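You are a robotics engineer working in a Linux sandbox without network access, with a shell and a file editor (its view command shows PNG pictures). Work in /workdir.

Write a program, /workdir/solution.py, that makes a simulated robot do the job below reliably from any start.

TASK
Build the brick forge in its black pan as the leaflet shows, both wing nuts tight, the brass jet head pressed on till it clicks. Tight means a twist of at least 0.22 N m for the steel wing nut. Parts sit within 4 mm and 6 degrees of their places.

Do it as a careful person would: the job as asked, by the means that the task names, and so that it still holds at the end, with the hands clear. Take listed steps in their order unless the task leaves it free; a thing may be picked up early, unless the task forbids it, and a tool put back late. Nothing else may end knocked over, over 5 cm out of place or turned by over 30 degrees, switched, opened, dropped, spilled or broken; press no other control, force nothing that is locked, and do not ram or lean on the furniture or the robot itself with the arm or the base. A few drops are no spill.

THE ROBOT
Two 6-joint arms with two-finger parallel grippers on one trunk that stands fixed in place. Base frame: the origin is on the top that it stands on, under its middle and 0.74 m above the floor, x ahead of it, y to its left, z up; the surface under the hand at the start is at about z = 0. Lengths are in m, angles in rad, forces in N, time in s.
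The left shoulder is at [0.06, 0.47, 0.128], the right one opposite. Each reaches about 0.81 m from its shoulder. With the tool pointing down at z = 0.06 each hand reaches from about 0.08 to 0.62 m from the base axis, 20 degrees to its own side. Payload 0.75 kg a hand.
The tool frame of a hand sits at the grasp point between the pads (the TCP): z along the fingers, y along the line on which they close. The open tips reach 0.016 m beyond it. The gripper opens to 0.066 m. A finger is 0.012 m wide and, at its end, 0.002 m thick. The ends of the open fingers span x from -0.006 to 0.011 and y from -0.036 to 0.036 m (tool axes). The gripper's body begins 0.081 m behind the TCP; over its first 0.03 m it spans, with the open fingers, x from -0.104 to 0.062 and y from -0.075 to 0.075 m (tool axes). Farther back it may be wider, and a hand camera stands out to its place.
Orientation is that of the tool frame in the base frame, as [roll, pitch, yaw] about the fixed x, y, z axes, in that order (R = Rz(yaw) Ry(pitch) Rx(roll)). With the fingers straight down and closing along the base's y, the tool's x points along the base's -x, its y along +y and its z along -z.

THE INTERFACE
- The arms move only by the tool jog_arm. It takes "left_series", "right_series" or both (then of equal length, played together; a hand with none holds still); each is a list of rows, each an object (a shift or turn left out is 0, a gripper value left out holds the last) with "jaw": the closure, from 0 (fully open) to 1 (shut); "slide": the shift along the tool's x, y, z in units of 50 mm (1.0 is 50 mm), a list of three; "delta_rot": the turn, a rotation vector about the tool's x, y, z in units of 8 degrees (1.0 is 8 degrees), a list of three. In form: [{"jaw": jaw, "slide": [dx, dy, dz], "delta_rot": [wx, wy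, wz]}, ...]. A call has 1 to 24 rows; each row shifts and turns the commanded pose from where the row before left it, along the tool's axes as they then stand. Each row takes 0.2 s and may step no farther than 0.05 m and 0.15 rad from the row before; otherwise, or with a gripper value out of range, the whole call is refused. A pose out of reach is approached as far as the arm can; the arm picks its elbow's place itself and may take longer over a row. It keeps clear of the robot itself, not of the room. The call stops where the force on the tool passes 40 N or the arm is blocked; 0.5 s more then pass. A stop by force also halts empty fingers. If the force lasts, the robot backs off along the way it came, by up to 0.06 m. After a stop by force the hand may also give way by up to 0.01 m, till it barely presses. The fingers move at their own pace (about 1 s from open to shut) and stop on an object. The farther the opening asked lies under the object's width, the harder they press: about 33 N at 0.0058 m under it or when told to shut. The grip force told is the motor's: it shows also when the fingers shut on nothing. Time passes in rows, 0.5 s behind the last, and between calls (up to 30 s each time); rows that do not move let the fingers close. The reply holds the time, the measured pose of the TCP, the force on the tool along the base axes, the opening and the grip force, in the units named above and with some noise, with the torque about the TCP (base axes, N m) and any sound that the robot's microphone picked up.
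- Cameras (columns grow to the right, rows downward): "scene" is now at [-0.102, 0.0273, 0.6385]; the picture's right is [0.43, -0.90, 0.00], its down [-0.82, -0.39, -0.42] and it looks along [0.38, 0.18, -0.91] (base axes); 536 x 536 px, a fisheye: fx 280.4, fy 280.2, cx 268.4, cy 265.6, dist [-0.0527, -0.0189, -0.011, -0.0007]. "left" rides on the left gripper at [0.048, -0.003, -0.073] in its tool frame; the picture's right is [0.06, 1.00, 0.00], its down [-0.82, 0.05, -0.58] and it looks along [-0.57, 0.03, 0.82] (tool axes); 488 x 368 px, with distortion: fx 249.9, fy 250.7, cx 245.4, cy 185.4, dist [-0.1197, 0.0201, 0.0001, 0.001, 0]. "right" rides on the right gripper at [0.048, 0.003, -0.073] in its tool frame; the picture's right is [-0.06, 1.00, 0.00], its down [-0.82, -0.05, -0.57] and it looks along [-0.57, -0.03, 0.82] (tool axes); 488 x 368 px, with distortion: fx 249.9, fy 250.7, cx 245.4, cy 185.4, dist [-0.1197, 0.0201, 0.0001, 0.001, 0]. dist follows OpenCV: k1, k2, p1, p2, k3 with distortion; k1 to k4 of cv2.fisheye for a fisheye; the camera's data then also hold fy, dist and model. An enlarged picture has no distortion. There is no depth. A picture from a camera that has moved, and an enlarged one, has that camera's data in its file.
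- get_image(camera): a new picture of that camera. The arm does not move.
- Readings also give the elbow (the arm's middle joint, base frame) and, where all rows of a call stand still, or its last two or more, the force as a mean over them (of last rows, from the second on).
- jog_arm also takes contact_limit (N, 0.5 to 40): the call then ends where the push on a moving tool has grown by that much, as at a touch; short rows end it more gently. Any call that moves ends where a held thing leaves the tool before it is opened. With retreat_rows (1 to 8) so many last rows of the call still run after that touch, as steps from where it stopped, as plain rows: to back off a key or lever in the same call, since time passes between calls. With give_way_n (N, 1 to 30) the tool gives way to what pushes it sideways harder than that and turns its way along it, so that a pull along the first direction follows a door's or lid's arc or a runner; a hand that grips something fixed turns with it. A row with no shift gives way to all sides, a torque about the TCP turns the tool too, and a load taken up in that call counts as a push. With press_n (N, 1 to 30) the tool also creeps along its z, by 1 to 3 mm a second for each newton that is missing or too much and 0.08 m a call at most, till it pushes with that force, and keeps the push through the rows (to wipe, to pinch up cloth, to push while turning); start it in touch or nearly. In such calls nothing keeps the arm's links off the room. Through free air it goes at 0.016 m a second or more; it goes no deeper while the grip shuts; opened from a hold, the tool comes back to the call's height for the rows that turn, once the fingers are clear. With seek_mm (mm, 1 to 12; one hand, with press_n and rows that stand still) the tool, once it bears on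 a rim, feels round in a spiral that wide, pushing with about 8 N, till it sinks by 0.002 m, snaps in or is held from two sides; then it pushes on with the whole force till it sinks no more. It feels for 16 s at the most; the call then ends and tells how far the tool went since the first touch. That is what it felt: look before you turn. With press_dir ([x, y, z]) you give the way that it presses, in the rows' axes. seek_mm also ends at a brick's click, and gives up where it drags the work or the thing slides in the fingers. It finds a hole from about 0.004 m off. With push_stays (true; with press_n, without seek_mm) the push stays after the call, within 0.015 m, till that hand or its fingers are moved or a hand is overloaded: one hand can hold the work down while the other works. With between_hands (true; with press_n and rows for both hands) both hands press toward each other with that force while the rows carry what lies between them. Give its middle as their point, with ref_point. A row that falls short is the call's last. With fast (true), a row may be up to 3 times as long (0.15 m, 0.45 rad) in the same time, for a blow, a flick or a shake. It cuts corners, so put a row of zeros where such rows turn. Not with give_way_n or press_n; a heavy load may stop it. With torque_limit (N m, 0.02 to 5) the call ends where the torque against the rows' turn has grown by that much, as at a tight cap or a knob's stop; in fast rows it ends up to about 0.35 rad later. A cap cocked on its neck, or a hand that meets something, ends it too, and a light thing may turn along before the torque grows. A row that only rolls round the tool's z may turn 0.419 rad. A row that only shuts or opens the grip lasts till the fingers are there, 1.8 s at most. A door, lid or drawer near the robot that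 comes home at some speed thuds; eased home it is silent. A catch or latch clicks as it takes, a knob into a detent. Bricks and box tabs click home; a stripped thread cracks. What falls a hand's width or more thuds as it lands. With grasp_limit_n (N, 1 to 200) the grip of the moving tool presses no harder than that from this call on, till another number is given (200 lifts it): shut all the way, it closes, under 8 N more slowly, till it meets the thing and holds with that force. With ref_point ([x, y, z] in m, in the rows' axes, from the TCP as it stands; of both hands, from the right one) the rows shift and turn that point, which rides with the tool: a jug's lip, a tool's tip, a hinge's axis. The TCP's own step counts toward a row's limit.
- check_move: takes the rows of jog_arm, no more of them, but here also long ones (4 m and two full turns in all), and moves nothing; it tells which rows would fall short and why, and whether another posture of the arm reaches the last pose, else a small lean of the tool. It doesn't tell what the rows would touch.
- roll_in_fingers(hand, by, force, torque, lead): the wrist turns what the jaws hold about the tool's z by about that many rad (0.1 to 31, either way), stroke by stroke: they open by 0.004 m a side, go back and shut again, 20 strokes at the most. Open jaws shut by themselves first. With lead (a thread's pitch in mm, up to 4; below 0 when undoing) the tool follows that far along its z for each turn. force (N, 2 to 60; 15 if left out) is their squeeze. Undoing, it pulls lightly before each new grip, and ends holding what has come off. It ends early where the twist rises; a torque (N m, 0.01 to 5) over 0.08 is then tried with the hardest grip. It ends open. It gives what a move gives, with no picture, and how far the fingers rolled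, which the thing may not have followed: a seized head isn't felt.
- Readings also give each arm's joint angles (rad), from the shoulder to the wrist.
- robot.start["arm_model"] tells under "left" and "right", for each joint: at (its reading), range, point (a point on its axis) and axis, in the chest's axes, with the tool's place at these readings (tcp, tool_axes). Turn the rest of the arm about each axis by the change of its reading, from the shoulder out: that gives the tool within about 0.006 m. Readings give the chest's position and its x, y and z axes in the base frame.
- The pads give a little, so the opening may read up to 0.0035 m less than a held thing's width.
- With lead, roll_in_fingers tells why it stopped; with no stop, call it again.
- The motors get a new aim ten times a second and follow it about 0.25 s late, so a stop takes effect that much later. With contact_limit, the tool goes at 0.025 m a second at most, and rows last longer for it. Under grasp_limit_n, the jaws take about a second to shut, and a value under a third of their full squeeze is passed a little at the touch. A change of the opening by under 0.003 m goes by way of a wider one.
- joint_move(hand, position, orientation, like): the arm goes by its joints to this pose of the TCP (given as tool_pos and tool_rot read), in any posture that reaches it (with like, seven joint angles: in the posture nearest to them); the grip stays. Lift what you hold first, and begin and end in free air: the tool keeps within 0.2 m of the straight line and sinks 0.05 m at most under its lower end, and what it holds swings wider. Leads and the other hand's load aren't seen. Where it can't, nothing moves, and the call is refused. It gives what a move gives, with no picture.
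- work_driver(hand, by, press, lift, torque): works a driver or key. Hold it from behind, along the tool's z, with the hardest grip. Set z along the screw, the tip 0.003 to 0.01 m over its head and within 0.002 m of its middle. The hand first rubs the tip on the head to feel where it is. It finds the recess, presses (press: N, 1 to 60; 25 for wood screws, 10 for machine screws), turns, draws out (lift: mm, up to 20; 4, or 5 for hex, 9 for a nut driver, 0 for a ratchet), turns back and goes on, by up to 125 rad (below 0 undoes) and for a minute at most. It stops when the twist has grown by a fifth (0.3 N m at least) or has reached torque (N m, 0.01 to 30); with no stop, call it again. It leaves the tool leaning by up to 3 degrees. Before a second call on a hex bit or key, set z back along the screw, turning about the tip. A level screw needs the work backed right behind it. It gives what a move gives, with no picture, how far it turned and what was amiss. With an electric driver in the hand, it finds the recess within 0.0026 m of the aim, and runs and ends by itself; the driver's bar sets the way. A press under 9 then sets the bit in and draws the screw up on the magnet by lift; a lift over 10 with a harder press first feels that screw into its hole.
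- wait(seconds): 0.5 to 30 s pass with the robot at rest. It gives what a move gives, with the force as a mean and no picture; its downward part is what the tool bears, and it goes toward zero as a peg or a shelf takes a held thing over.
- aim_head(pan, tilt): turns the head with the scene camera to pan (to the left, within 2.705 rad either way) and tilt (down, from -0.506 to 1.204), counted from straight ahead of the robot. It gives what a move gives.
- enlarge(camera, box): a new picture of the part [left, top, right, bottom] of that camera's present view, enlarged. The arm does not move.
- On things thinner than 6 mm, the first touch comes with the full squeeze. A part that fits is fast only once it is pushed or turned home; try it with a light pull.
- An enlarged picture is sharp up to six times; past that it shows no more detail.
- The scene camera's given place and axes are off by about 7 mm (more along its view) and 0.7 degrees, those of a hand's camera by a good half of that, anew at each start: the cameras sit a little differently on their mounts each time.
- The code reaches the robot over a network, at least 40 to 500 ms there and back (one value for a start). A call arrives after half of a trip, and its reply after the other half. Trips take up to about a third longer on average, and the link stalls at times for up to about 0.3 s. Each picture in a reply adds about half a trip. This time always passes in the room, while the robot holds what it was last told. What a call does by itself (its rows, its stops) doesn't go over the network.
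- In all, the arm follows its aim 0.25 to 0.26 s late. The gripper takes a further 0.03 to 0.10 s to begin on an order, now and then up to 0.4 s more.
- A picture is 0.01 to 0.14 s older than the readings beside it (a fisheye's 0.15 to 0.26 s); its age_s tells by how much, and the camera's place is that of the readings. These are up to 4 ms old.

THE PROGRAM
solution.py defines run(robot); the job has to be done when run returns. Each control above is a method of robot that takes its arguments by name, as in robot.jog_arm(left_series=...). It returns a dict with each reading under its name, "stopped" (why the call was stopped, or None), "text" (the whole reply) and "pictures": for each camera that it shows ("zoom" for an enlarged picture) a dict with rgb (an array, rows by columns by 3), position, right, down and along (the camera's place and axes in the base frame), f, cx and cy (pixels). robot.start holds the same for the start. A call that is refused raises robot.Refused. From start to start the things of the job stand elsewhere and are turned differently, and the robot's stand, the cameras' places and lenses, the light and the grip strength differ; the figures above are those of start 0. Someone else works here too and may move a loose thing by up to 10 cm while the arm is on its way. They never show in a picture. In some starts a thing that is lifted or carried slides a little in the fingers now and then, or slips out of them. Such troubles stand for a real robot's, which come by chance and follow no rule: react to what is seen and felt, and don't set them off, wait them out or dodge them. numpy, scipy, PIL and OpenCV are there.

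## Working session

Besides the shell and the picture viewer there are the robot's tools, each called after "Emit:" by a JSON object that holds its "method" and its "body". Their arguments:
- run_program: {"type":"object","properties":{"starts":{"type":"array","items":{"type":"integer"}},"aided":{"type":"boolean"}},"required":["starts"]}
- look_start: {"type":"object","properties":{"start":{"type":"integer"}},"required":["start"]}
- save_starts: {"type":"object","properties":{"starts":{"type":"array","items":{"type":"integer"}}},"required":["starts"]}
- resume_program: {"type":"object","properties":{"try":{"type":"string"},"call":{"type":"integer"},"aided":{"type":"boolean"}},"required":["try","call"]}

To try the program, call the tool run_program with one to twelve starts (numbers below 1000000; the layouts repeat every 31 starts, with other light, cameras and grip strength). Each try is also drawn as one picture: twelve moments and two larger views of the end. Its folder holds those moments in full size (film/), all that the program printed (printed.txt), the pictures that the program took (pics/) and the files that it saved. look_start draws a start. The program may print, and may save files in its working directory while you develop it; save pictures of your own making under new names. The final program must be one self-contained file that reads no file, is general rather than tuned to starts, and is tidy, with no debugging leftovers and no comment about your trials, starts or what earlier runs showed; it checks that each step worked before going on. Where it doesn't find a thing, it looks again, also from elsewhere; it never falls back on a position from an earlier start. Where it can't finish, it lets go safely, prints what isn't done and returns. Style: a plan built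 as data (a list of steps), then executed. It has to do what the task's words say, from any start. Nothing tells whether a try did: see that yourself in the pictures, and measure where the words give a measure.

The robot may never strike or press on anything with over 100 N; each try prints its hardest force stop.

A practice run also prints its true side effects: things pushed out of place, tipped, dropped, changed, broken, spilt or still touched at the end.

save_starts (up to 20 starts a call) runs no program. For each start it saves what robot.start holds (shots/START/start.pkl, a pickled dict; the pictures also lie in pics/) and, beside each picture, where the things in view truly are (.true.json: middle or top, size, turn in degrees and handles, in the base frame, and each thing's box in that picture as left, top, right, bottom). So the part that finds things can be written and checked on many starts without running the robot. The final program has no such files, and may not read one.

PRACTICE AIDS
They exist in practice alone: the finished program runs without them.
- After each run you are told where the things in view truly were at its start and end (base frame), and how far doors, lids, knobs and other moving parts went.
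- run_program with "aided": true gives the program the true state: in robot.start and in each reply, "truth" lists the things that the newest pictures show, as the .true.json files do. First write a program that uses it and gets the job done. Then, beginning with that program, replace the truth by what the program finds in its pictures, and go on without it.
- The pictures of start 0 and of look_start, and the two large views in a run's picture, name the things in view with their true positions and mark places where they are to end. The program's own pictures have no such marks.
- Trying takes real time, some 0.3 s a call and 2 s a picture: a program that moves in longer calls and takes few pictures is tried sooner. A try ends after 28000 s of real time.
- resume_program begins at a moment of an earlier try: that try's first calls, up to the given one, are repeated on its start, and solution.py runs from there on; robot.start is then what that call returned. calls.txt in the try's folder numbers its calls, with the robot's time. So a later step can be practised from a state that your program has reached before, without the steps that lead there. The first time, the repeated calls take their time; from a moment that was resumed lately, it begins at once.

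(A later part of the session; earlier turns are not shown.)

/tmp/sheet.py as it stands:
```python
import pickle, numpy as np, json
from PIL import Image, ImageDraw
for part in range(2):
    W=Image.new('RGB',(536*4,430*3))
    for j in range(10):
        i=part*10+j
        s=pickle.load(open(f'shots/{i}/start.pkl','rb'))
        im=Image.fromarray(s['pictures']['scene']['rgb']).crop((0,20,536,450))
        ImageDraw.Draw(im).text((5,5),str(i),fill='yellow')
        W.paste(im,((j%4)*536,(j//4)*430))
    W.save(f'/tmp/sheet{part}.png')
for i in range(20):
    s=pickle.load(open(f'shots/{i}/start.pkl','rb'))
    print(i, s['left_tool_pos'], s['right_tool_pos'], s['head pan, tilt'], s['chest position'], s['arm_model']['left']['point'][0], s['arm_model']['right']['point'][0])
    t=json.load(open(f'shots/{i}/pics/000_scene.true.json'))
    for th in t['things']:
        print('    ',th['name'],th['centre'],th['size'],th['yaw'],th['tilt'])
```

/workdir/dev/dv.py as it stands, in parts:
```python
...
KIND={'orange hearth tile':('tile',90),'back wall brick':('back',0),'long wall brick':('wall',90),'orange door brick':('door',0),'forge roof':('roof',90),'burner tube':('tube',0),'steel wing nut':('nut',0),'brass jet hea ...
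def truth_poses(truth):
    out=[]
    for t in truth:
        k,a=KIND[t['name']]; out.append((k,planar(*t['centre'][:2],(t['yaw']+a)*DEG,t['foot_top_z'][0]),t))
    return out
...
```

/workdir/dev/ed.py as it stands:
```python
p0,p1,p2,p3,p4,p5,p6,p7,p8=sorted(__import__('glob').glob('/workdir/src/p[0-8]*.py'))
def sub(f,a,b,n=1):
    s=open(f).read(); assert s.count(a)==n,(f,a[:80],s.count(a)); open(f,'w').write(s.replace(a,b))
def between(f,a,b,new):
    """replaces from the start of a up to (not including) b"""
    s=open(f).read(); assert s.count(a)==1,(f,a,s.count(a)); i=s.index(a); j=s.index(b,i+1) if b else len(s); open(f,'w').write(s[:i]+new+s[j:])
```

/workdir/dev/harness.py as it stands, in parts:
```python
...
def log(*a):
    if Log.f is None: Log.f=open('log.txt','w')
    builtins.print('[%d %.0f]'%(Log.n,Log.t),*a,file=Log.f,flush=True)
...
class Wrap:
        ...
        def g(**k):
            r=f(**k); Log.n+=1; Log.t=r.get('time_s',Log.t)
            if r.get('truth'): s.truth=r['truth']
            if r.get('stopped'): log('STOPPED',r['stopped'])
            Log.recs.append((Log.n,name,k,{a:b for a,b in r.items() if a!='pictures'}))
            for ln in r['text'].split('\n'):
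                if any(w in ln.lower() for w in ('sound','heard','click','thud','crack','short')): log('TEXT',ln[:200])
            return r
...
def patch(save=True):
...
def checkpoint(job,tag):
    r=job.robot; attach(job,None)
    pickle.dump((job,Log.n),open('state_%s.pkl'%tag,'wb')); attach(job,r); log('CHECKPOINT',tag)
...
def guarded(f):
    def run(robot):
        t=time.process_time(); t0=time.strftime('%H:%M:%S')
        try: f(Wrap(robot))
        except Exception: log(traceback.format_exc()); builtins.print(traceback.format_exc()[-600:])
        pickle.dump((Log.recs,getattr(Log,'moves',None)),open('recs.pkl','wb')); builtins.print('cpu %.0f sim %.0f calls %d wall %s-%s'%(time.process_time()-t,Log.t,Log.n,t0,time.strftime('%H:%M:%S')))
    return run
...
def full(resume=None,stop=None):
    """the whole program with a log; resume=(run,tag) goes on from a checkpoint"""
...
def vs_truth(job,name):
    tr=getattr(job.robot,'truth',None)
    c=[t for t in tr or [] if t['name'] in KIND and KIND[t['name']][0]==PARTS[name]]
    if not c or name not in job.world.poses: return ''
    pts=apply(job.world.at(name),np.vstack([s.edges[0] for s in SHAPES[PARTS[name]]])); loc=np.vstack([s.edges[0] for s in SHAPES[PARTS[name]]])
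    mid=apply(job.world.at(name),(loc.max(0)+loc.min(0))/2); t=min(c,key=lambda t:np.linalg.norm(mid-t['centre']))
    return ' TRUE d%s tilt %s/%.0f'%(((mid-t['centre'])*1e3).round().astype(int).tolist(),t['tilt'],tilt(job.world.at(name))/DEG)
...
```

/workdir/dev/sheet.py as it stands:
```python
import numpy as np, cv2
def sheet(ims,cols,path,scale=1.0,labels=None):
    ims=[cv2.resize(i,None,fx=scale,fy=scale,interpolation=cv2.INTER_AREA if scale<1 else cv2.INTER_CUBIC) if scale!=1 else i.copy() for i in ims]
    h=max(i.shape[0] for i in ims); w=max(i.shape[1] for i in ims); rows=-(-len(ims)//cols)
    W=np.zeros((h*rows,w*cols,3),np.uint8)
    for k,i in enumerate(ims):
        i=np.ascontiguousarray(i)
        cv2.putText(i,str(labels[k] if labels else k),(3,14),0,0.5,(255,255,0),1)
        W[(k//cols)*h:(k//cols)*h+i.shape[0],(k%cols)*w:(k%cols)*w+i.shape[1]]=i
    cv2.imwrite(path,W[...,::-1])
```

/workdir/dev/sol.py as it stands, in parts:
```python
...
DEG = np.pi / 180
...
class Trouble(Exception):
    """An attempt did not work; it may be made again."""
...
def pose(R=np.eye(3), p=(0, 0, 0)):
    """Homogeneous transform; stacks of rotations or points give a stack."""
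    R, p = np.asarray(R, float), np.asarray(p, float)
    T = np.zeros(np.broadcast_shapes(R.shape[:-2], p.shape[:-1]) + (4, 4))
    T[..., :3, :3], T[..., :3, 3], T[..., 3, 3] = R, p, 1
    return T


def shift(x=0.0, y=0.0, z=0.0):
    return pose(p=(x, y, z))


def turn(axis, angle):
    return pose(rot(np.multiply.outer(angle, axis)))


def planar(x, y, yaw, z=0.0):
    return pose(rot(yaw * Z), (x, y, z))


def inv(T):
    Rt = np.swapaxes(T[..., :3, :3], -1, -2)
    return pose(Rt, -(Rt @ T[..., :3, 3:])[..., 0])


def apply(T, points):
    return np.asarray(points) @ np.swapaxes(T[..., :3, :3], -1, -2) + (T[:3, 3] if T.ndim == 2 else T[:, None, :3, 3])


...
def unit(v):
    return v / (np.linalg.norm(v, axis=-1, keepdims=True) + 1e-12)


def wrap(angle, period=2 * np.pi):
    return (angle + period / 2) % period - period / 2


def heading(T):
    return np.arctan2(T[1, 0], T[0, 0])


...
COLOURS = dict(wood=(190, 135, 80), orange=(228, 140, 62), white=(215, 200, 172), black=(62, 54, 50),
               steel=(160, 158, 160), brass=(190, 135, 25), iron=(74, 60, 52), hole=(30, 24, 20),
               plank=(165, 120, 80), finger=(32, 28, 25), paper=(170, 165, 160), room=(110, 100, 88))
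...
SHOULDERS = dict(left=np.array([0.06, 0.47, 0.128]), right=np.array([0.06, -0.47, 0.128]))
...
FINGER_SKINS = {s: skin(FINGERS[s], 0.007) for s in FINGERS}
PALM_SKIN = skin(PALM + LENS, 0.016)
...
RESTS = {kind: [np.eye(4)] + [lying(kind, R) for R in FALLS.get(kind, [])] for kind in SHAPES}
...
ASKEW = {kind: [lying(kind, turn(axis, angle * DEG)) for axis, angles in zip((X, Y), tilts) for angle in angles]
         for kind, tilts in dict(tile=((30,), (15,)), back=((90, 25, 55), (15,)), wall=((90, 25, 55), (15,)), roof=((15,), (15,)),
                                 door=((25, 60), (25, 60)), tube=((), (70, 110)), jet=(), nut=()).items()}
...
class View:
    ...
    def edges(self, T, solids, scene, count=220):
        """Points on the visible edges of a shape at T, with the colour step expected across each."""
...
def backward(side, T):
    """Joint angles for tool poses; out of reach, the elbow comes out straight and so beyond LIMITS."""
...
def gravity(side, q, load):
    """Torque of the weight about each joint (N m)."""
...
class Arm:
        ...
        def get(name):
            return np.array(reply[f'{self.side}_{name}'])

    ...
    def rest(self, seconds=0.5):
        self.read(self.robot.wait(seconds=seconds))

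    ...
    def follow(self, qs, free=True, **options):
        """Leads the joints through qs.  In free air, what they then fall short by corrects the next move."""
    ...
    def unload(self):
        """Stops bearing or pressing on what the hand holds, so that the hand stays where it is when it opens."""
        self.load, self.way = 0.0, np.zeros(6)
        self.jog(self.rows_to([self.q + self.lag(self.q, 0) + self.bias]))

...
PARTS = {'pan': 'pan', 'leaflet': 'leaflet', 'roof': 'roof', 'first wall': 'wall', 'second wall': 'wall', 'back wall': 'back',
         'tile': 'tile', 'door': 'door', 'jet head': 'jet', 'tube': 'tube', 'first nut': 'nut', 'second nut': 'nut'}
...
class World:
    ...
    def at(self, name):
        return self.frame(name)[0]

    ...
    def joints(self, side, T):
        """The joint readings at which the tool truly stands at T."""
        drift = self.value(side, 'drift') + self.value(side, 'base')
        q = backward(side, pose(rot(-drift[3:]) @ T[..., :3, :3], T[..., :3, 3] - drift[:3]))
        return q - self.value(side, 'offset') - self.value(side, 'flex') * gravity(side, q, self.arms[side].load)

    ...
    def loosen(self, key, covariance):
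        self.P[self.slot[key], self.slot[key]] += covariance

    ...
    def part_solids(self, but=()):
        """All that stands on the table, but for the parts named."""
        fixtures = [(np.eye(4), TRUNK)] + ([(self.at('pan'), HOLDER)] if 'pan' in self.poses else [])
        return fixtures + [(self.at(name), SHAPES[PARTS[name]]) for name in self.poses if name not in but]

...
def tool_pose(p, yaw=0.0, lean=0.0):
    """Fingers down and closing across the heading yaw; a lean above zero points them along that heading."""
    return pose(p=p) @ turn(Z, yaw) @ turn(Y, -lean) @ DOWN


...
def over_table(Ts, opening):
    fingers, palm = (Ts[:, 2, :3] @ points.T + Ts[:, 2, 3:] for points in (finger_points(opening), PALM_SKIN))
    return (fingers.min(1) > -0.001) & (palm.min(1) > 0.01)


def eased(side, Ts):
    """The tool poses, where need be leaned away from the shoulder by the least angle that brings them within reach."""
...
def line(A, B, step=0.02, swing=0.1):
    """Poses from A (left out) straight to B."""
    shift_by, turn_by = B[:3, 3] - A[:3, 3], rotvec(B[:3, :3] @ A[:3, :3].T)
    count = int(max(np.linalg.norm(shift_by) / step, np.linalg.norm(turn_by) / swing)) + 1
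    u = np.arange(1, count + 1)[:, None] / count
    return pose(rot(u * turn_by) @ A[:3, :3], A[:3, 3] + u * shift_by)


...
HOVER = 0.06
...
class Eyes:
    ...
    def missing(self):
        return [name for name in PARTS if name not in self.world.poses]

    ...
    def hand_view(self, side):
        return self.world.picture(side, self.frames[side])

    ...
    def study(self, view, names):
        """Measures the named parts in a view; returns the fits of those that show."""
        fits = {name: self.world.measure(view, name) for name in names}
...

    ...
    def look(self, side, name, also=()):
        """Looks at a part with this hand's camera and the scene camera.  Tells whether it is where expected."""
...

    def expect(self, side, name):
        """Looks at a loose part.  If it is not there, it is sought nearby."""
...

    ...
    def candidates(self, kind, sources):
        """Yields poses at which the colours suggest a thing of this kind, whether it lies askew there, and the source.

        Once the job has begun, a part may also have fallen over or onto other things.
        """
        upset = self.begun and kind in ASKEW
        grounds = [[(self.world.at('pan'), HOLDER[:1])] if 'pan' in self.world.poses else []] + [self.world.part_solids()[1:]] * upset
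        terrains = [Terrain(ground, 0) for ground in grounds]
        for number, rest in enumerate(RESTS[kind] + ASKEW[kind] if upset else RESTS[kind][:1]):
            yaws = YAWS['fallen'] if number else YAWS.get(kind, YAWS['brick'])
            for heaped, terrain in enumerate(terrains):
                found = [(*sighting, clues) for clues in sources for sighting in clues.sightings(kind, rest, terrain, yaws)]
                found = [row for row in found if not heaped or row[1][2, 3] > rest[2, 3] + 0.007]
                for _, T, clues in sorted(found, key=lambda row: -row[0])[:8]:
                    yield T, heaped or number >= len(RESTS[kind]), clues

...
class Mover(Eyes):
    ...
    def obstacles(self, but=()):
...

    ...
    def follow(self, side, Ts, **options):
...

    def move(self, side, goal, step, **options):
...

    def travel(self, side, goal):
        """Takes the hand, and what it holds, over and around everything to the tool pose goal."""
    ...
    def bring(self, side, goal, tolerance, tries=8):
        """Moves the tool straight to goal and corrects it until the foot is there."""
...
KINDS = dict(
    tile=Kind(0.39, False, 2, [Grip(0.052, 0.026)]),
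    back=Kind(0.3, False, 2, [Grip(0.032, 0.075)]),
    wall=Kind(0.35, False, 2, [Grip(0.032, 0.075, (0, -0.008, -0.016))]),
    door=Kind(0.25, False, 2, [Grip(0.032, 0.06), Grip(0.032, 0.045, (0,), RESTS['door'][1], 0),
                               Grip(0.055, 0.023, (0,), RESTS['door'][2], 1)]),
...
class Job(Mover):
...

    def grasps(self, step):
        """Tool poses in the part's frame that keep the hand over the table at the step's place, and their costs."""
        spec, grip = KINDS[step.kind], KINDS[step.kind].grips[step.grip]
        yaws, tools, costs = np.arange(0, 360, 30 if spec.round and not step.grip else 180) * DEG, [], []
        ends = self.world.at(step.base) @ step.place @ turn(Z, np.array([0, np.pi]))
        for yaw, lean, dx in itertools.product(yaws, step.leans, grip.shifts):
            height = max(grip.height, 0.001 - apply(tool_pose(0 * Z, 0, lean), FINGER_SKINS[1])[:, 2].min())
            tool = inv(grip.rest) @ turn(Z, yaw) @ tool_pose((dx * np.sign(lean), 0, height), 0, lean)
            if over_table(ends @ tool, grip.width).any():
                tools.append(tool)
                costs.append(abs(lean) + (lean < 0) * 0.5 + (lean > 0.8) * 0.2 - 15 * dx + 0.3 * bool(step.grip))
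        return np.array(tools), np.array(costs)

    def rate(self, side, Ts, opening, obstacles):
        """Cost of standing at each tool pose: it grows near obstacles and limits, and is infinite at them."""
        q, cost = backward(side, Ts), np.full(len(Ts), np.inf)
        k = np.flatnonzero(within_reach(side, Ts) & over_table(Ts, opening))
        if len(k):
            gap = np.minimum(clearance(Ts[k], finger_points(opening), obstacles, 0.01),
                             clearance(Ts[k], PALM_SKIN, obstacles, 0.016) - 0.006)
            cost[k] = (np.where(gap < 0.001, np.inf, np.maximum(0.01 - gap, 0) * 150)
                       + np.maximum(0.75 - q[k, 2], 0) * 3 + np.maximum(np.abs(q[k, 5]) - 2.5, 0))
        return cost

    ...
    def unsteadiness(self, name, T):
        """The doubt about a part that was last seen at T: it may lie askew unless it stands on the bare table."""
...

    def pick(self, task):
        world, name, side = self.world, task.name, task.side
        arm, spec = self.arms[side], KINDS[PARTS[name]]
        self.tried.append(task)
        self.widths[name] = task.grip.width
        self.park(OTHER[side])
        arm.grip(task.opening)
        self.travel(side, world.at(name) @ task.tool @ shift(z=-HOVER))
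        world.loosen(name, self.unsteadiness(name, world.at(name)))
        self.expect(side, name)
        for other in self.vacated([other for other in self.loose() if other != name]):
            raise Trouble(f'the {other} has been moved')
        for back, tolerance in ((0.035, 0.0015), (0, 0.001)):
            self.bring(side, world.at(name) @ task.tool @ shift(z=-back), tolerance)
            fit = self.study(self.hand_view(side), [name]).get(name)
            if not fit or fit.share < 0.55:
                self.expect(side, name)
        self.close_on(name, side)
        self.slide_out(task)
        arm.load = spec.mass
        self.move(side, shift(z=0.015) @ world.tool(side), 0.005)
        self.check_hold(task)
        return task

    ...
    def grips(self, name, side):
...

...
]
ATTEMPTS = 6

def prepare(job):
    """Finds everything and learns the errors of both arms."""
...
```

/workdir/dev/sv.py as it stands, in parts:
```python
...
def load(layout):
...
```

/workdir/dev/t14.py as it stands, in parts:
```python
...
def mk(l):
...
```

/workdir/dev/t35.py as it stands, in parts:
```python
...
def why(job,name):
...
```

View /tmp/a.png

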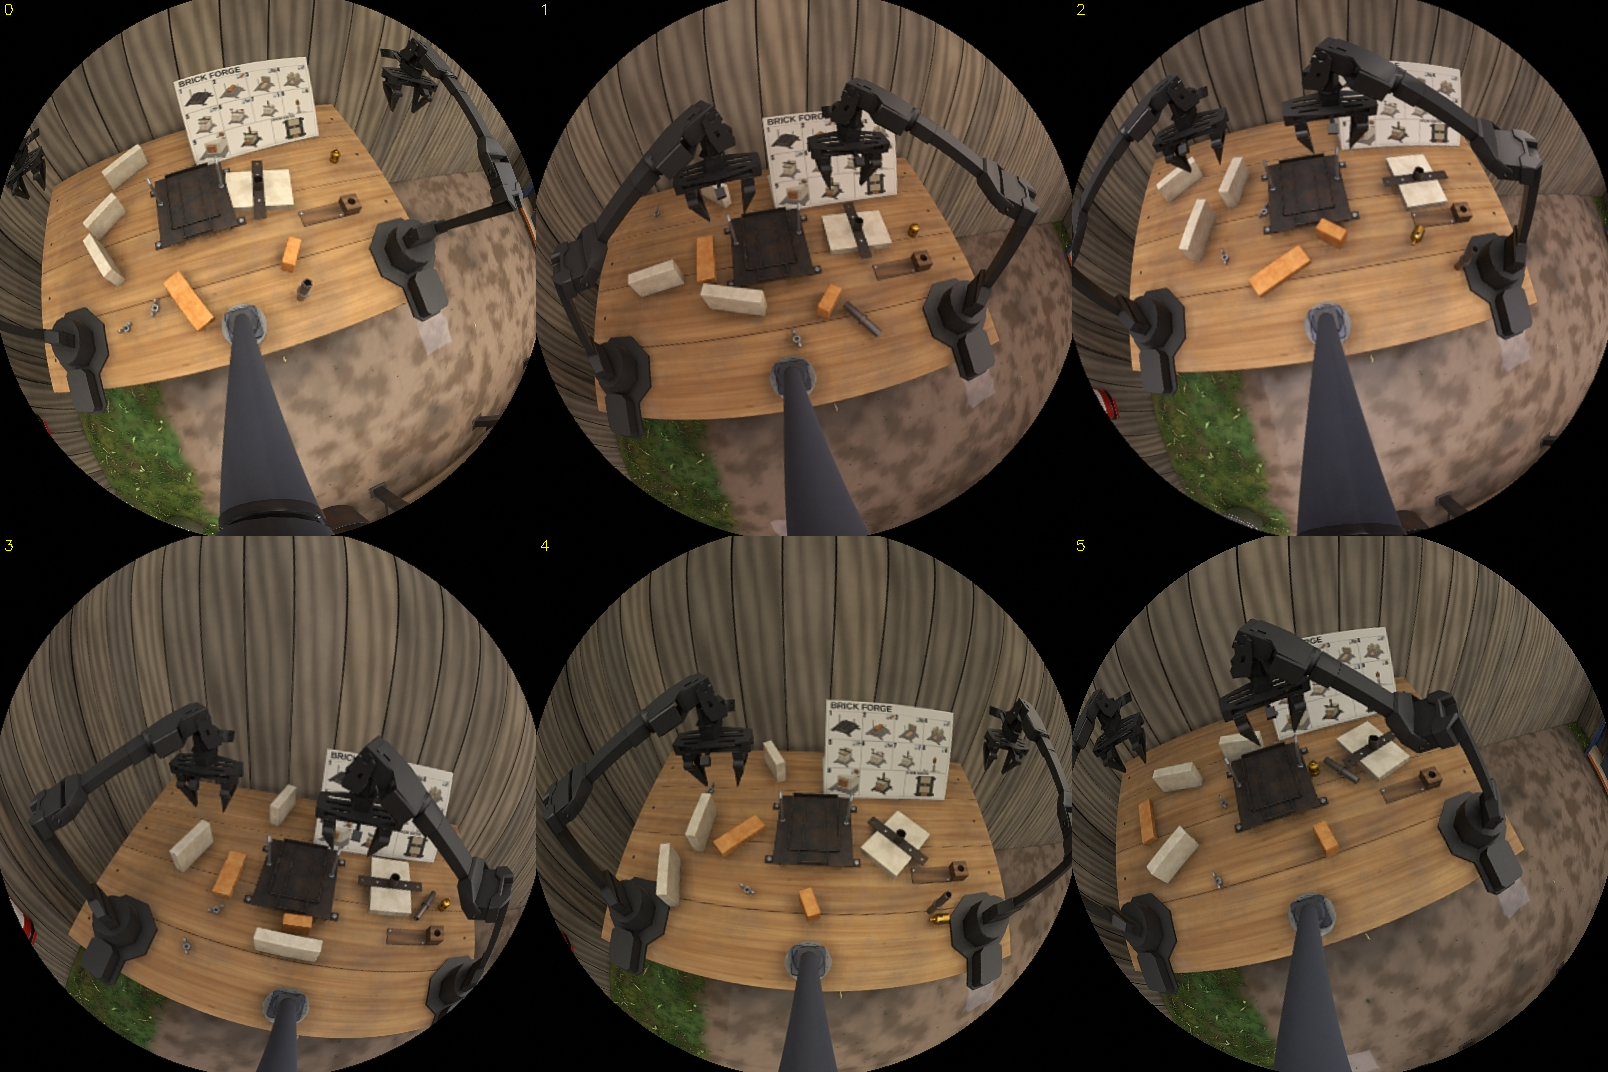

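```bash
cd /workdir; for d in runs/02[6-9]_* runs/03[0-2]_*; do [ -f $d/log.txt ] && grep -B0 -E "STOPPED.*left the tool" $d/log.txt | while read l; do n=$(echo $l | sed 's/^\[\([0-9]*\) .*/\1/'); p=$(awk -v n=$n '/PICK/{split($1,a,"["); if (a[2]+0<=n) last=$0} END{print last}' $d/log.txt | cut -c1-60); echo "$d $(echo $l | cut -c1-45) <- $p"; done; done; grep -l "left the tool" runs/030*/calls.txt runs/030*/printed.txt
```

```text
runs/026_start1 [470 801] STOPPED stopped in row 4 (right han <- [428 727] PICK first nut right cost 0.6 lean -0 open 0.027 a
runs/026_start15 [215 329] STOPPED stopped in row 4 (right han <- [189 262] PICK roof right cost 0.3 lean -20 open 0.048 at [0
runs/026_start5 [278 400] STOPPED stopped in row 8 (right han <- [258 372] PICK roof right cost 0.2 lean -10 open 0.048 at [0
runs/026_start8 [133 215] STOPPED stopped in row 15 (left han <- [114 187] PICK first wall left cost 0.7 lean -34 open 0.052 
runs/027_start10 [363 608] STOPPED stopped in row 5 (left hand <- [342 564] PICK second nut left cost 2.7 lean -41 open 0.027 
runs/027_start13 [719 1248] STOPPED stopped in row 9 (right ha <- [694 1208] PICK door right cost 1.0 lean -0 open 0.052 at [0
runs/032_start105 [226 345] STOPPED stopped in row 23 (left han <- [207 314] PICK second wall left cost 0.6 lean -20 open 0.052
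runs/032_start93 [250 450] STOPPED stopped in row 1 (right han <- [204 357] PICK roof right cost 0.7 lean -34 open 0.048 at [0
runs/032_start95 [54 126] STOPPED stopped in row 10 (left hand <- [33 85] PICK tile left cost 2.6 lean -0 open 0.066 at [0.375
runs/032_start95 -- <- 
runs/032_start95 [91 186] STOPPED stopped in row 11 (left hand <- [72 140] PICK tile left cost 2.7 lean -0 open 0.066 at [0.37
runs/032_start95 -- <- 
runs/032_start95 [220 408] STOPPED stopped in row 1 (left hand <- [196 349] PICK tile left cost 4.0 lean -0 open 0.060 at [0.3
runs/030_start48/printed.txt
```

```bash
cd /workdir/dev; export OMP_NUM_THREADS=1 OPENBLAS_NUM_THREADS=1; cat > e2.py <<'E'
from ed import *
# grasps: never empty
between(p7,'''    def grasps(self, step):''','''    def rate(self''','''    def grasps(self, step):
        """Tool poses in the part's frame and their costs, which are infinite where the hand would end in the table."""
        spec, grip = KINDS[step.kind], KINDS[step.kind].grips[step.grip]
        yaws, tools, costs = np.arange(0, 360, 30 if spec.round and not step.grip else 180) * DEG, [], []
        ends = inv(self.world.at('pan')) @ self.world.at(step.base) @ step.place @ turn(Z, np.array([0, np.pi]))
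        for yaw, lean, dx in itertools.product(yaws, step.leans, grip.shifts):
            height = max(grip.height, 0.001 - apply(tool_pose(0 * Z, 0, lean), FINGER_SKINS[1])[:, 2].min())
            tools.append(inv(grip.rest) @ turn(Z, yaw) @ tool_pose((dx * np.sign(lean), 0, height), 0, lean))
            cost = abs(lean) + (lean < 0) * 0.5 + (lean > 0.8) * 0.2 - 15 * dx + 0.3 * bool(step.grip)
            costs.append(cost if over_table(ends @ tools[-1], grip.width).any() else np.inf)
        return np.array(tools), np.array(costs)

''')
sub(p7,'''RESTS[kind] + ASKEW[kind] if upset else RESTS[kind][:1]''','''RESTS[kind] + (ASKEW[kind] if upset else [])''')
sub(p7,'''Once the job has begun, a part may also have fallen over or onto other things.''','''Once the job has begun, a part may also have fallen against or onto other things.''')
sub(p7,'''        self.travel(side, world.at(name) @ task.tool @ shift(z=-HOVER))
        world.loosen(name, self.unsteadiness(name, world.at(name)))
        self.expect(side, name)
''','''        planned = world.at(name) @ task.tool
        self.travel(side, planned @ shift(z=-HOVER))
        world.loosen(name, self.unsteadiness(name, world.at(name)))
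        self.expect(side, name)
        if np.abs(apply(planned, PALM_SKIN) - apply(world.at(name) @ task.tool, PALM_SKIN)).max() > 0.025:
            raise Trouble(f'the {name} lies otherwise than it seemed from afar')
''')
sub(p8,'ATTEMPTS = 6','ATTEMPTS = 8')
E
python3 e2.py && bash build.sh; cat build.sh; python3 - <<'E'
from dv import *
G=pickle.load(open('survey_truth.pkl','rb'))
for l in list(range(0,31)):
    st=pickle.load(open(f'/workdir/shots/{l}/start.pkl','rb')); p=st['pictures']['scene']; g=np.asarray(p['rgb']).astype(float)
    R=np.array([p['right'],p['down'],p['along']])
    def px(P):
        Q=(P-p['position'])@R.T; a=np.arctan2(np.hypot(Q[:,0],Q[:,1]),Q[:,2]); r=p['f']*a*np.polyval(np.r_[p['dist'][::-1],1],a**2)
        return (unit(Q[:,:2])*r[:,None]+(p['cx'],p['cy'])).round().astype(int)
    inn=np.mgrid[-.12:.09:.01,-.09:.091:.01,.028:.029].reshape(3,-1).T
    best=[]
    for x in (.287,.337,.387,.437):
        for y in (-.1,-.05,0,.05,.1):
            u=px(inn+(x,y,0)); c=g[u[:,1],u[:,0]]; best.append(((c[:,0]<75).mean(),x,y))
    best.sort(reverse=True)
    print(l,[(round(a,2),b,c) for a,b,c in best[:2]],G[l]['poses']['pan'][:2,3] if l<20 else '')
    if l>=20:
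        th={}
        for c in ('scene','left','right'):
            for t in json.load(open(f'/workdir/shots/{l}/pics/000_{c}.true.json'))['things']: th[(t['name'],tuple(t['centre']))]=t
        poses={'pan':planar(*best[0][1:],0)}
        for k,T,t in truth_poses(list(th.values())):
            n=next(n for n in PARTS if PARTS[n]==k and n not in poses)
            poses[n]=planar(*t['centre'][:2],t['yaw']*DEG)@RESTS[k][1] if t['tilt']>80 else T
        G[l]=dict(poses=poses)
pickle.dump(G,open('survey_truth.pkl','wb'))
E
```

```text
#!/bin/bash
cd /workdir/src; cat p[0-9]*.py > /workdir/dev/sol.py
0 [(np.float64(0.85), 0.387, 0), (np.float64(0.81), 0.437, 0)] [ 0.39 -0.  ]
1 [(np.float64(0.97), 0.387, -0.05), (np.float64(0.88), 0.337, -0.05)] [ 0.39 -0.05]
2 [(np.float64(0.99), 0.387, 0), (np.float64(0.84), 0.437, 0)] [ 0.39 -0.  ]
3 [(np.float64(0.96), 0.337, 0.05), (np.float64(0.84), 0.337, 0.1)] [0.34 0.05]
4 [(np.float64(0.99), 0.387, 0), (np.float64(0.86), 0.437, 0)] [ 0.39 -0.  ]
5 [(np.float64(0.99), 0.387, -0.05), (np.float64(0.92), 0.437, -0.05)] [ 0.39 -0.05]
6 [(np.float64(1.0), 0.387, 0), (np.float64(0.97), 0.437, 0)] [ 0.39 -0.  ]
7 [(np.float64(1.0), 0.387, 0), (np.float64(0.9), 0.337, 0)] [ 0.39 -0.  ]
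8 [(np.float64(1.0), 0.387, 0), (np.float64(0.94), 0.437, 0)] [ 0.39 -0.  ]
9 [(np.float64(0.86), 0.437, 0), (np.float64(0.84), 0.387, 0)] [0.39 0.  ]
10 [(np.float64(1.0), 0.387, 0), (np.float64(0.85), 0.337, 0)] [0.39 0.  ]
11 [(np.float64(0.99), 0.387, 0), (np.float64(0.94), 0.437, 0)] [ 0.39 -0.  ]
12 [(np.float64(1.0), 0.387, 0), (np.float64(0.93), 0.437, 0)] [ 0.39 -0.  ]
13 [(np.float64(0.99), 0.387, 0.05), (np.float64(0.94), 0.437, 0.05)] [0.39 0.05]
14 [(np.float64(0.97), 0.387, -0.05), (np.float64(0.83), 0.437, -0.05)] [ 0.39 -0.05]
15 [(np.float64(0.92), 0.387, 0), (np.float64(0.87), 0.437, 0)] [ 0.39 -0.  ]
16 [(np.float64(0.98), 0.437, 0), (np.float64(0.97), 0.387, 0)] [ 0.39 -0.  ]
17 [(np.float64(0.97), 0.387, 0.05), (np.float64(0.91), 0.437, 0.05)] [0.39 0.05]
18 [(np.float64(0.99), 0.387, 0), (np.float64(0.9), 0.437, 0)] [ 0.39 -0.  ]
19 [(np.float64(1.0), 0.387, 0), (np.float64(0.89), 0.437, 0)] [ 0.39 -0.  ]
20 [(np.float64(0.99), 0.387, 0), (np.float64(0.87), 0.437, 0)] 
21 [(np.float64(0.86), 0.387, 0.05), (np.float64(0.75), 0.437, 0.05)] 
22 [(np.float64(0.99), 0.387, 0), (np.float64(0.88), 0.437, 0)] 
23 [(np.float64(1.0), 0.387, 0), (np.float64(0.9), 0.437, 0)] 
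24 [(np.float64(0.96), 0.387, 0), (np.float64(0.91), 0.437, 0)] 
25 [(np.float64(0.97), 0.387, 0), (np.float64(0.87), 0.387, 0.05)] 
26 [(np.float64(0.98), 0.387, -0.05), (np.float64(0.97), 0.437, -0.05)] 
27 [(np.float64(0.99), 0.387, 0.05), (np.float64(0.9), 0.437, 0.05)] 
28 [(np.float64(0.99), 0.387, 0), (np.float64(0.84), 0.437, 0)] 
29 [(np.float64(0.98), 0.387, 0), (np.float64(0.86), 0.437, 0)] 
30 [(np.float64(1.0), 0.387, 0), (np.float64(0.94), 0.437, 0)] 
```

```bash
cd /workdir/dev; export OMP_NUM_THREADS=1 OPENBLAS_NUM_THREADS=1; (timeout 550 python3 t14.py 20 21 22 23 24 25 > /tmp/o1.txt 2>&1 &) ; timeout 550 python3 t14.py 26 27 28 29 30 > /tmp/o2.txt 2>&1; sleep 20; cat /tmp/o1.txt /tmp/o2.txt
```

```text
20 18s  | tile L20(1.3) | back NONE | wall L41(0.9 g4.6/10.4) | wall L10(1.0) | roof R34(0.7) | nut L0(0.1) | nut R0(0.8)[second nut]>[ 0.17 -0.09]>R0(0.2) | tube L34(0.6) | jet R41(1.4) | door R20(1.8)[door]>[0.17 0.09]>L0(1.0)
21 25s  | tile L0(1.0) | back L20(0.3) | wall L20(0.6) | wall L20(0.6) | roof R48(2.4 g8.9/10.8) out[  0. -32.] | nut L0(0.1) | nut L10(1.3)[second nut]>[ 0.2  -0.09]>R0(0.8) | tube L20(0.3) | jet R41(0.9) | door R0(1.0)
22 21s  | tile L20(1.4) | back NONE | wall R20(0.6) | wall L20(0.6) | roof R34(0.7) | nut L0(0.1) | nut R0(0.1) | tube R-56(1.8)[tube]>[0.17 0.09]>L34(0.6) | jet R27(0.7) | door R0(1.0)
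23 20s  | tile L20(1.3) | back L41(1.5 g10.7/9.9) | wall L41(0.9 g8.6/10.4) | wall L20(0.6) | roof R34(0.7) out[ 14. -14.] | nut L0(0.1) | nut R0(0.7)[second nut]>[ 0.17 -0.12]>R0(0.1) | tube R34(0.6) | jet R27(0.8) | door L0(1.7)
24 25s  | tile L20(1.3) | back L34(0.6) | wall L41(0.9 g2.7/10.4) | wall L20(0.6) | roof R34(0.7) | nut L0(0.1) | nut NONE | tube R34(0.8) | jet R-90(3.5n)[jet head]>[ 0.2  -0.15]>R-42(2.3)[jet head]>[ 0.2  -0.15]>R27(0.7) | door L0(1.0) out[-12.   0.]
25 10s  | tile L20(1.3) | back L27(0.9 g10.6/10.3) | wall L41(0.9 g2.7/10.4) | wall L20(0.6) | roof R34(0.7) | nut L0(0.1) | nut L0(0.5)[second nut]>[ 0.17 -0.09]>R0(0.1) | tube R34(0.6) | jet R27(0.7) | door R0(1.0)
26 24s  | tile L0(1.5)[tile]>[0.17 0.09]>R20(1.2) | back L41(1.5 g5.6/10.7) | wall L0(0.9)[first wall]>[0.17 0.09]>R20(0.6) | wall L10(0.6) | roof R20(0.3) | nut L0(0.8) | nut NONE | tube R20(0.3) | jet R20(1.1) | door R0(1.0)
27 39s L0(0.6n)[door]>[0.14 0.18]> | tile L0(1.0) | back L34(0.8 g10.4/9.4) | wall L20(0.6) | wall L20(0.6) | roof R0(1.1)[roof]>[ 0.17 -0.09]>L34(0.8 g10.6/10.0) | nut L0(0.1) | nut L10(1.3)[second nut]>[ 0.2  -0.09]>R0(0.8) | tube R-56(1.9)[tube]>[0.17 0.09]>L20(0.3) | jet R41(0.9) | door L0(1.0)
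28 38s  | tile L10(1.3 g6.4/10.4) | back L48(4.8 g11.0/9.3)[back wall]>[ 0.17 -0.12]>R34(0.6) | wall L41(0.9 g3.9/10.4) | wall L10(0.6) | roof R34(0.7) | nut L0(0.1) | nut L0(0.5)[second nut]>[ 0.17 -0.09]>R0(0.1) | tube R34(0.6) | jet R56(4.1n)[jet head]>[ 0.17 -0.09]>L27(0.7) | door L0(1.0)
29 14s  | tile L20(1.3) | back L34(0.6) | wall L41(0.9 g2.2/10.4) | wall L20(0.6) | roof R34(0.7) | nut L0(0.1) | nut L0(0.5)[second nut]>[ 0.17 -0.09]>R0(0.1) | tube R34(0.6) | jet R27(0.7) | door L0(1.0)
30 45s  | tile L20(1.3) | back L41(1.2 g10.6/9.9) out[8. 0.] | wall L41(0.9 g8.9/10.4) | wall L20(0.6) | roof R34(0.7) | nut L0(0.1) | nut L48(1.4)[second nut]>[0.17 0.  ]>R0(0.1) | tube R56(2.8)[tube]>[0.17 0.03]>L-56(1.8)[tube]>[0.17 0.09]>L34(0.6) | jet R48(1.7) out[-6. -6.] | door R0(1.0)
```

```bash
cd /workdir/dev; export OMP_NUM_THREADS=1 OPENBLAS_NUM_THREADS=1; cat > top.py <<'E'
from dv import *
def top(job,extra=(),S=900,x0=-.08,x1=.76,y=.62):
    w=job.world; im=np.full((int((x1-x0)*S),int(2*y*S),3),235,np.uint8)
    def px(P): return np.c_[(y-P[:,1])*S,(x1-P[:,0])*S].round().astype(np.int32)
    gs=[(apply(T,s.edges[:2].reshape(-1,3)),COLOURS.get(s.paint,(120,120,200))) for T,ss in list(w.part_solids())+list(extra) for s in ss]
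    for P,c in sorted(gs,key=lambda g:g[0][:,2].max()):
        h=cv2.convexHull(px(P)); cv2.fillConvexPoly(im,h,c); cv2.polylines(im,[h],True,(0,0,0),1)
    for p in SHOULDERS.values():
        for r in (.58,.7): cv2.circle(im,tuple(px(p[None])[0].tolist()),int(r*S),(255,0,0),1)
    return im
E
python3 - <<'E'
from t14 import *
from t35 import why
from top import top
ims=[]
for l,n in ((20,'back wall'),(22,'back wall'),(24,None),(26,None),(21,'roof'),(28,'back wall')):
    job=mk(l); print(l); ims.append(top(job,S=600))
    for m in ([n] if n else ['first nut','second nut']): why(job,m)
sheet(ims,2,'/tmp/a.png',1,[20,22,24,26,21,28])
E
```

```text
20
back wall in pan [219.  62.  42.] tilt 0 head -124 att 0
  grip 0 left reach 0 of 20 best gap -99.0 cost inf
  grip 0 right reach 0 of 20 best gap -99.0 cost inf
22
back wall in pan [227. 153.  42.] tilt 0 head -138 att 0
  grip 0 left reach 0 of 20 best gap -99.0 cost inf
  grip 0 right reach 0 of 20 best gap -99.0 cost inf
24
first nut in pan [-57. 122.   7.] tilt 0 head 146 att 0
  grip 0 left reach 18 of 20 best gap -0.4 cost inf
  grip 0 right reach 0 of 20 best gap -99.0 cost inf
  grip 1 left reach 20 of 20 best gap -1.3 cost inf
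  grip 1 right reach 7 of 20 best gap -1.3 cost inf
second nut in pan [-172.  236.    7.] tilt 0 head -166 att 0
  grip 0 left reach 20 of 20 best gap 10.0 cost 0.3
  grip 0 right reach 0 of 20 best gap -99.0 cost inf
  grip 1 left reach 18 of 20 best gap 10.0 cost 0.3
  grip 1 right reach 1 of 20 best gap 10.0 cost 1.8
26
first nut in pan [116.  73.   7.] tilt 0 head 58 att 0
  grip 0 left reach 0 of 20 best gap -99.0 cost inf
  grip 0 right reach 7 of 20 best gap -1.3 cost inf
  grip 1 left reach 8 of 20 best gap -1.1 cost inf
  grip 1 right reach 0 of 20 best gap -99.0 cost inf
second nut in pan [-139.  342.    7.] tilt 0 head 49 att 0
  grip 0 left reach 20 of 20 best gap 10.0 cost 0.0
  grip 0 right reach 0 of 20 best gap -99.0 cost inf
  grip 1 left reach 6 of 20 best gap 10.0 cost 0.3
  grip 1 right reach 0 of 20 best gap -99.0 cost inf
21
roof in pan [ -32. -186.   12.] tilt 0 head 77 att 0
  grip 0 left reach 17 of 120 best gap 10.0 cost 16.1
  grip 0 right reach 107 of 120 best gap 10.0 cost 0.0
28
back wall in pan [234. 142.  42.] tilt 0 head -152 att 0
  grip 0 left reach 2 of 20 best gap 10.0 cost 3.8
  grip 0 right reach 0 of 20 best gap -99.0 cost inf
```

View /tmp/a.png

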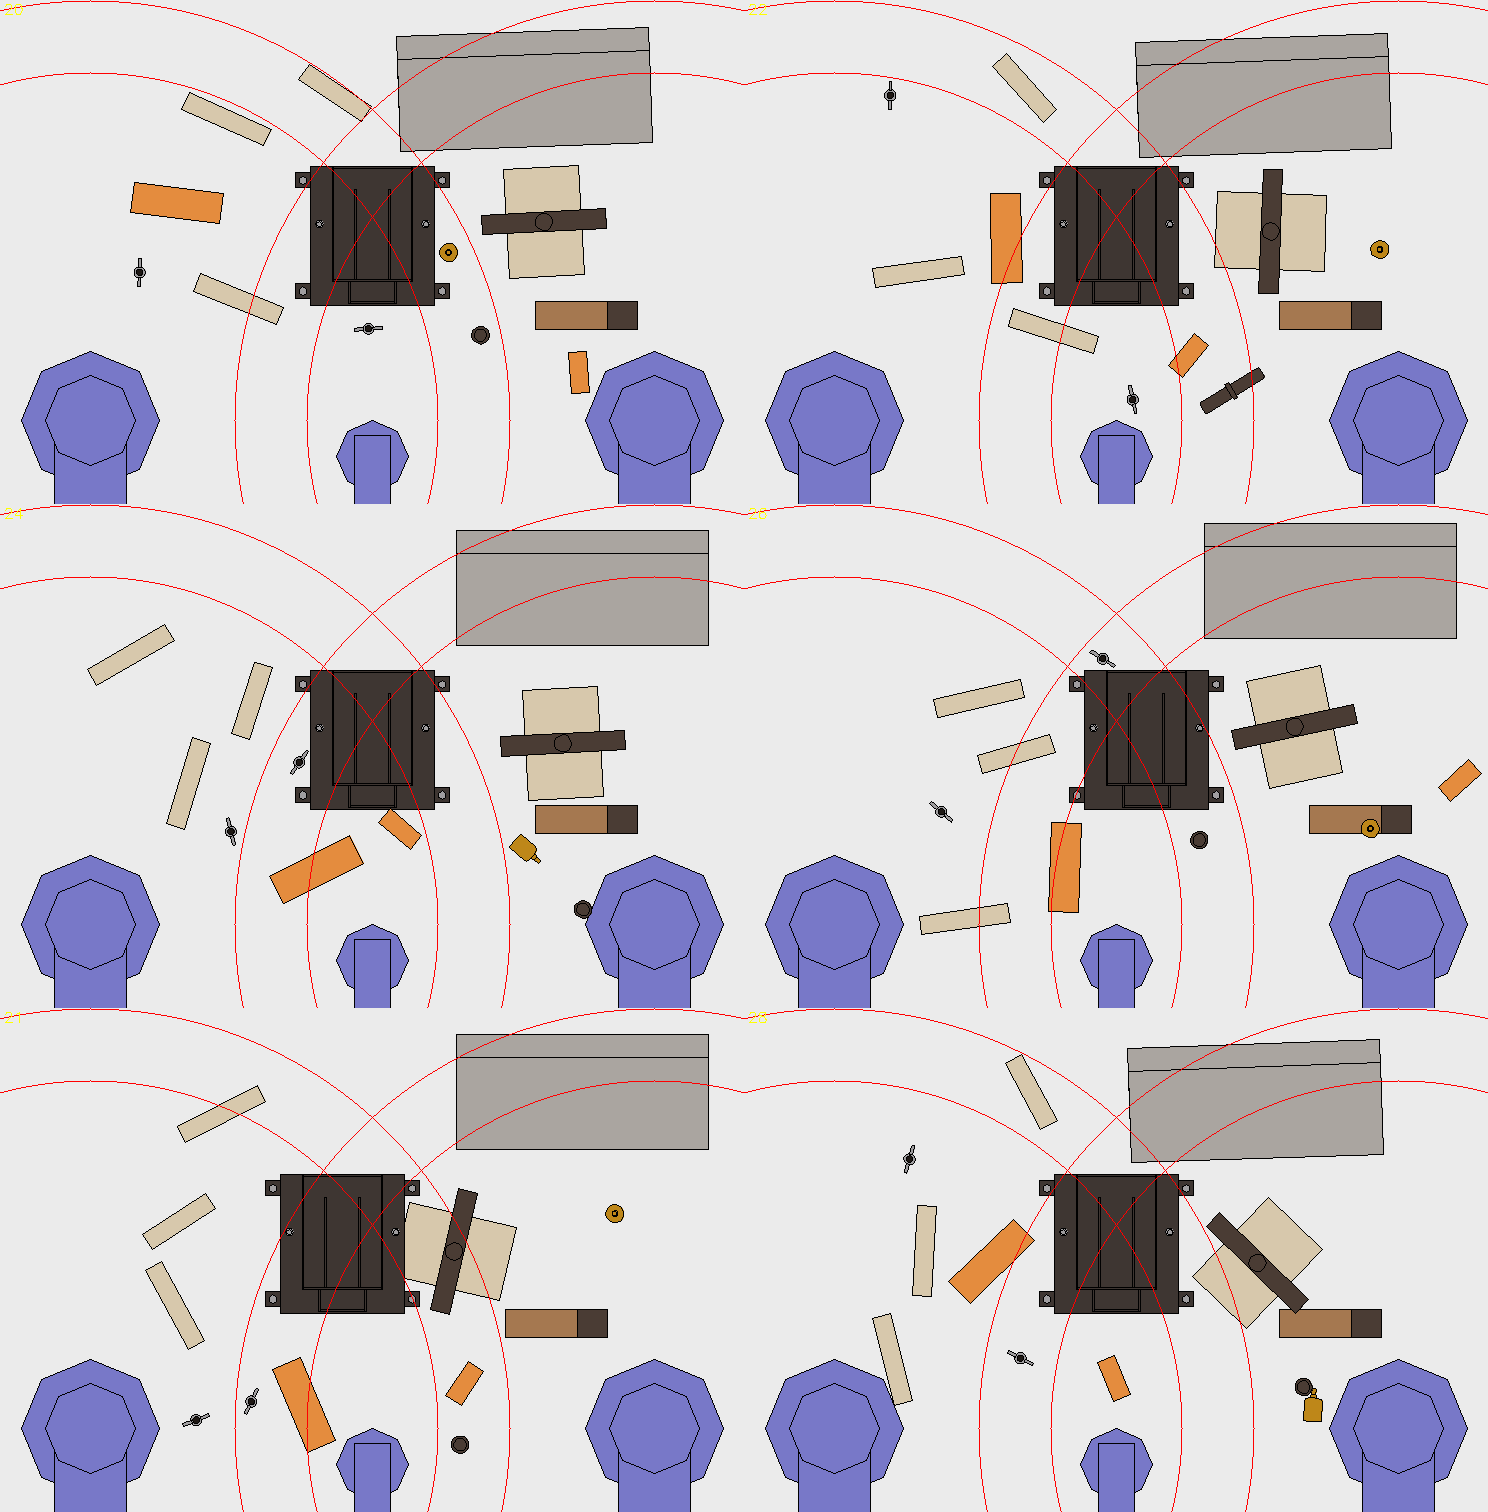

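```bash
cd /workdir/dev; cat > x1.py <<'E'
"""experiments: wedged tile; rolled grip"""
from harness import *
def tr(job,kind):
    t=job.robot.get_image(camera='scene').get('truth',[])
    return [(x['centre'],x['yaw'],x['tilt']) for x in t if x['name'] in KIND and KIND[x['name']][0]==kind]
def approach(job,name,side,tool,opening):
    w=job.world; job.arms[side].grip(opening)
    job.travel(side,w.at(name)@tool@shift(z=-HOVER)); w.loosen(name,NUDGED); job.look(side,name)
    for back,tol in ((0.035,.0015),(0,.001)):
        job.bring(side,w.at(name)@tool@shift(z=-back),tol); job.study(job.hand_view(side),[name])
def wedge(job):
    w=job.world; side='left'; arm=job.arms[side]; T=w.at('tile')
    if T[0,0]>0: w.poses['tile']=T@turn(Z,np.pi)
    tools=[shift(.05)@tool_pose(.026*Z,y) for y in (0,np.pi)]
    tool=min(tools,key=lambda t:abs(backward(side,w.at('tile')@t)[5]))
    approach(job,'tile',side,tool,OPEN); arm.grip(0); arm.rest()
    jam=apply(w.at('tile'),(-.069,.021,0)); H=w.tool(side)
    for sense in (-1,1,-1,1,-1,1):
        H=w.tool(side)
        for k in range(1,9):
            G=pose(p=jam)@turn(Z,sense*k*2.5*DEG)@pose(p=-jam)@H
            s=arm.follow(w.joints(side,G[None]),False)
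            log('W',sense,k,'hand %.1f'%(wrap(heading(w.tool(side))-heading(H))/DEG),'F',arm.force,'T',arm.torque,arm.opening,s)
            if s or np.linalg.norm(arm.force)>30: break
        log('TRUE',tr(job,'tile'))
        arm.unload()
    arm.grip(OPEN); log('TRUE',tr(job,'tile'))
def rolled(job):
    w=job.world; side='left'; arm=job.arms[side]; name='back wall'; T=w.at(name); obs=job.obstacles([name]); best=[]
    for yaw,lean,roll,dx in itertools.product((0,np.pi),np.array([0,10,20,-10,-20])*DEG,np.arange(-40,41,5)*DEG,(0,)):
        tool=shift(dx,0,.072)@turn(X,roll)@tool_pose(0*Z,yaw,lean)
        c=job.rate(side,np.array([T@tool,eased(side,T@tool@shift(z=-HOVER))]),OPEN,obs).max()
        best.append((c+abs(roll)*3+abs(lean),yaw,lean,roll,tool))
    c,yaw,lean,roll,tool=min(best,key=lambda r:r[0]); log('HOLD',c,yaw,lean/DEG,roll/DEG,gravity(side,backward(side,T@tool),0)[1])
    approach(job,name,side,tool,OPEN); log('TRUE',tr(job,'back'))
    arm.grip(0); arm.rest(); log('closed',arm.opening,arm.force,tr(job,'back')); job.hand_view(side)
    T=w.at(name); way=unit((SHOULDERS[side]-T[:3,3])*(1,1,0)) if T[1,3]>.1 else unit(np.array([-1,.15,0]))
    goal=pose(p=way*.065)@T@shift(0,0,.072)@turn(X,roll*(0 if T[1,3]>.1 else .4))@tool_pose(0*Z,yaw,lean)
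    Ts=line(w.tool(side),eased(side,goal),.004)
    for part in np.array_split(Ts,4):
        s=arm.follow(w.joints(side,part),False); log('drag',arm.opening,arm.force,s,tr(job,'back'))
    arm.unload(); arm.grip(OPEN); arm.rest(); log('open',tr(job,'back'))
    job.move(side,w.tool(side)@shift(z=-.05),.008); log('end',tr(job,'back'))
def go(robot):
    patch(); job=Job(robot); prepare(job); checkpoint(job,'survey'); log('MISSING',job.missing())
    for n in job.world.poses:
        if n not in('pan',): log('  ',n,vs_truth(job,n))
    T=job.world.at('back wall')
    if T[0,3]>.6 and abs(np.cos(heading(T)))<.8 and T[1,3]<.2: rolled(job)
    elif np.linalg.norm(job.world.at('tile')[:2,3]-(.37,.148))<.02: wedge(job)
run=guarded(go)
E
cat > ../solution.py <<'E'
import sys; sys.path.insert(0,'/workdir/dev')
from x1 import run
E
```

```text
(no output)
```

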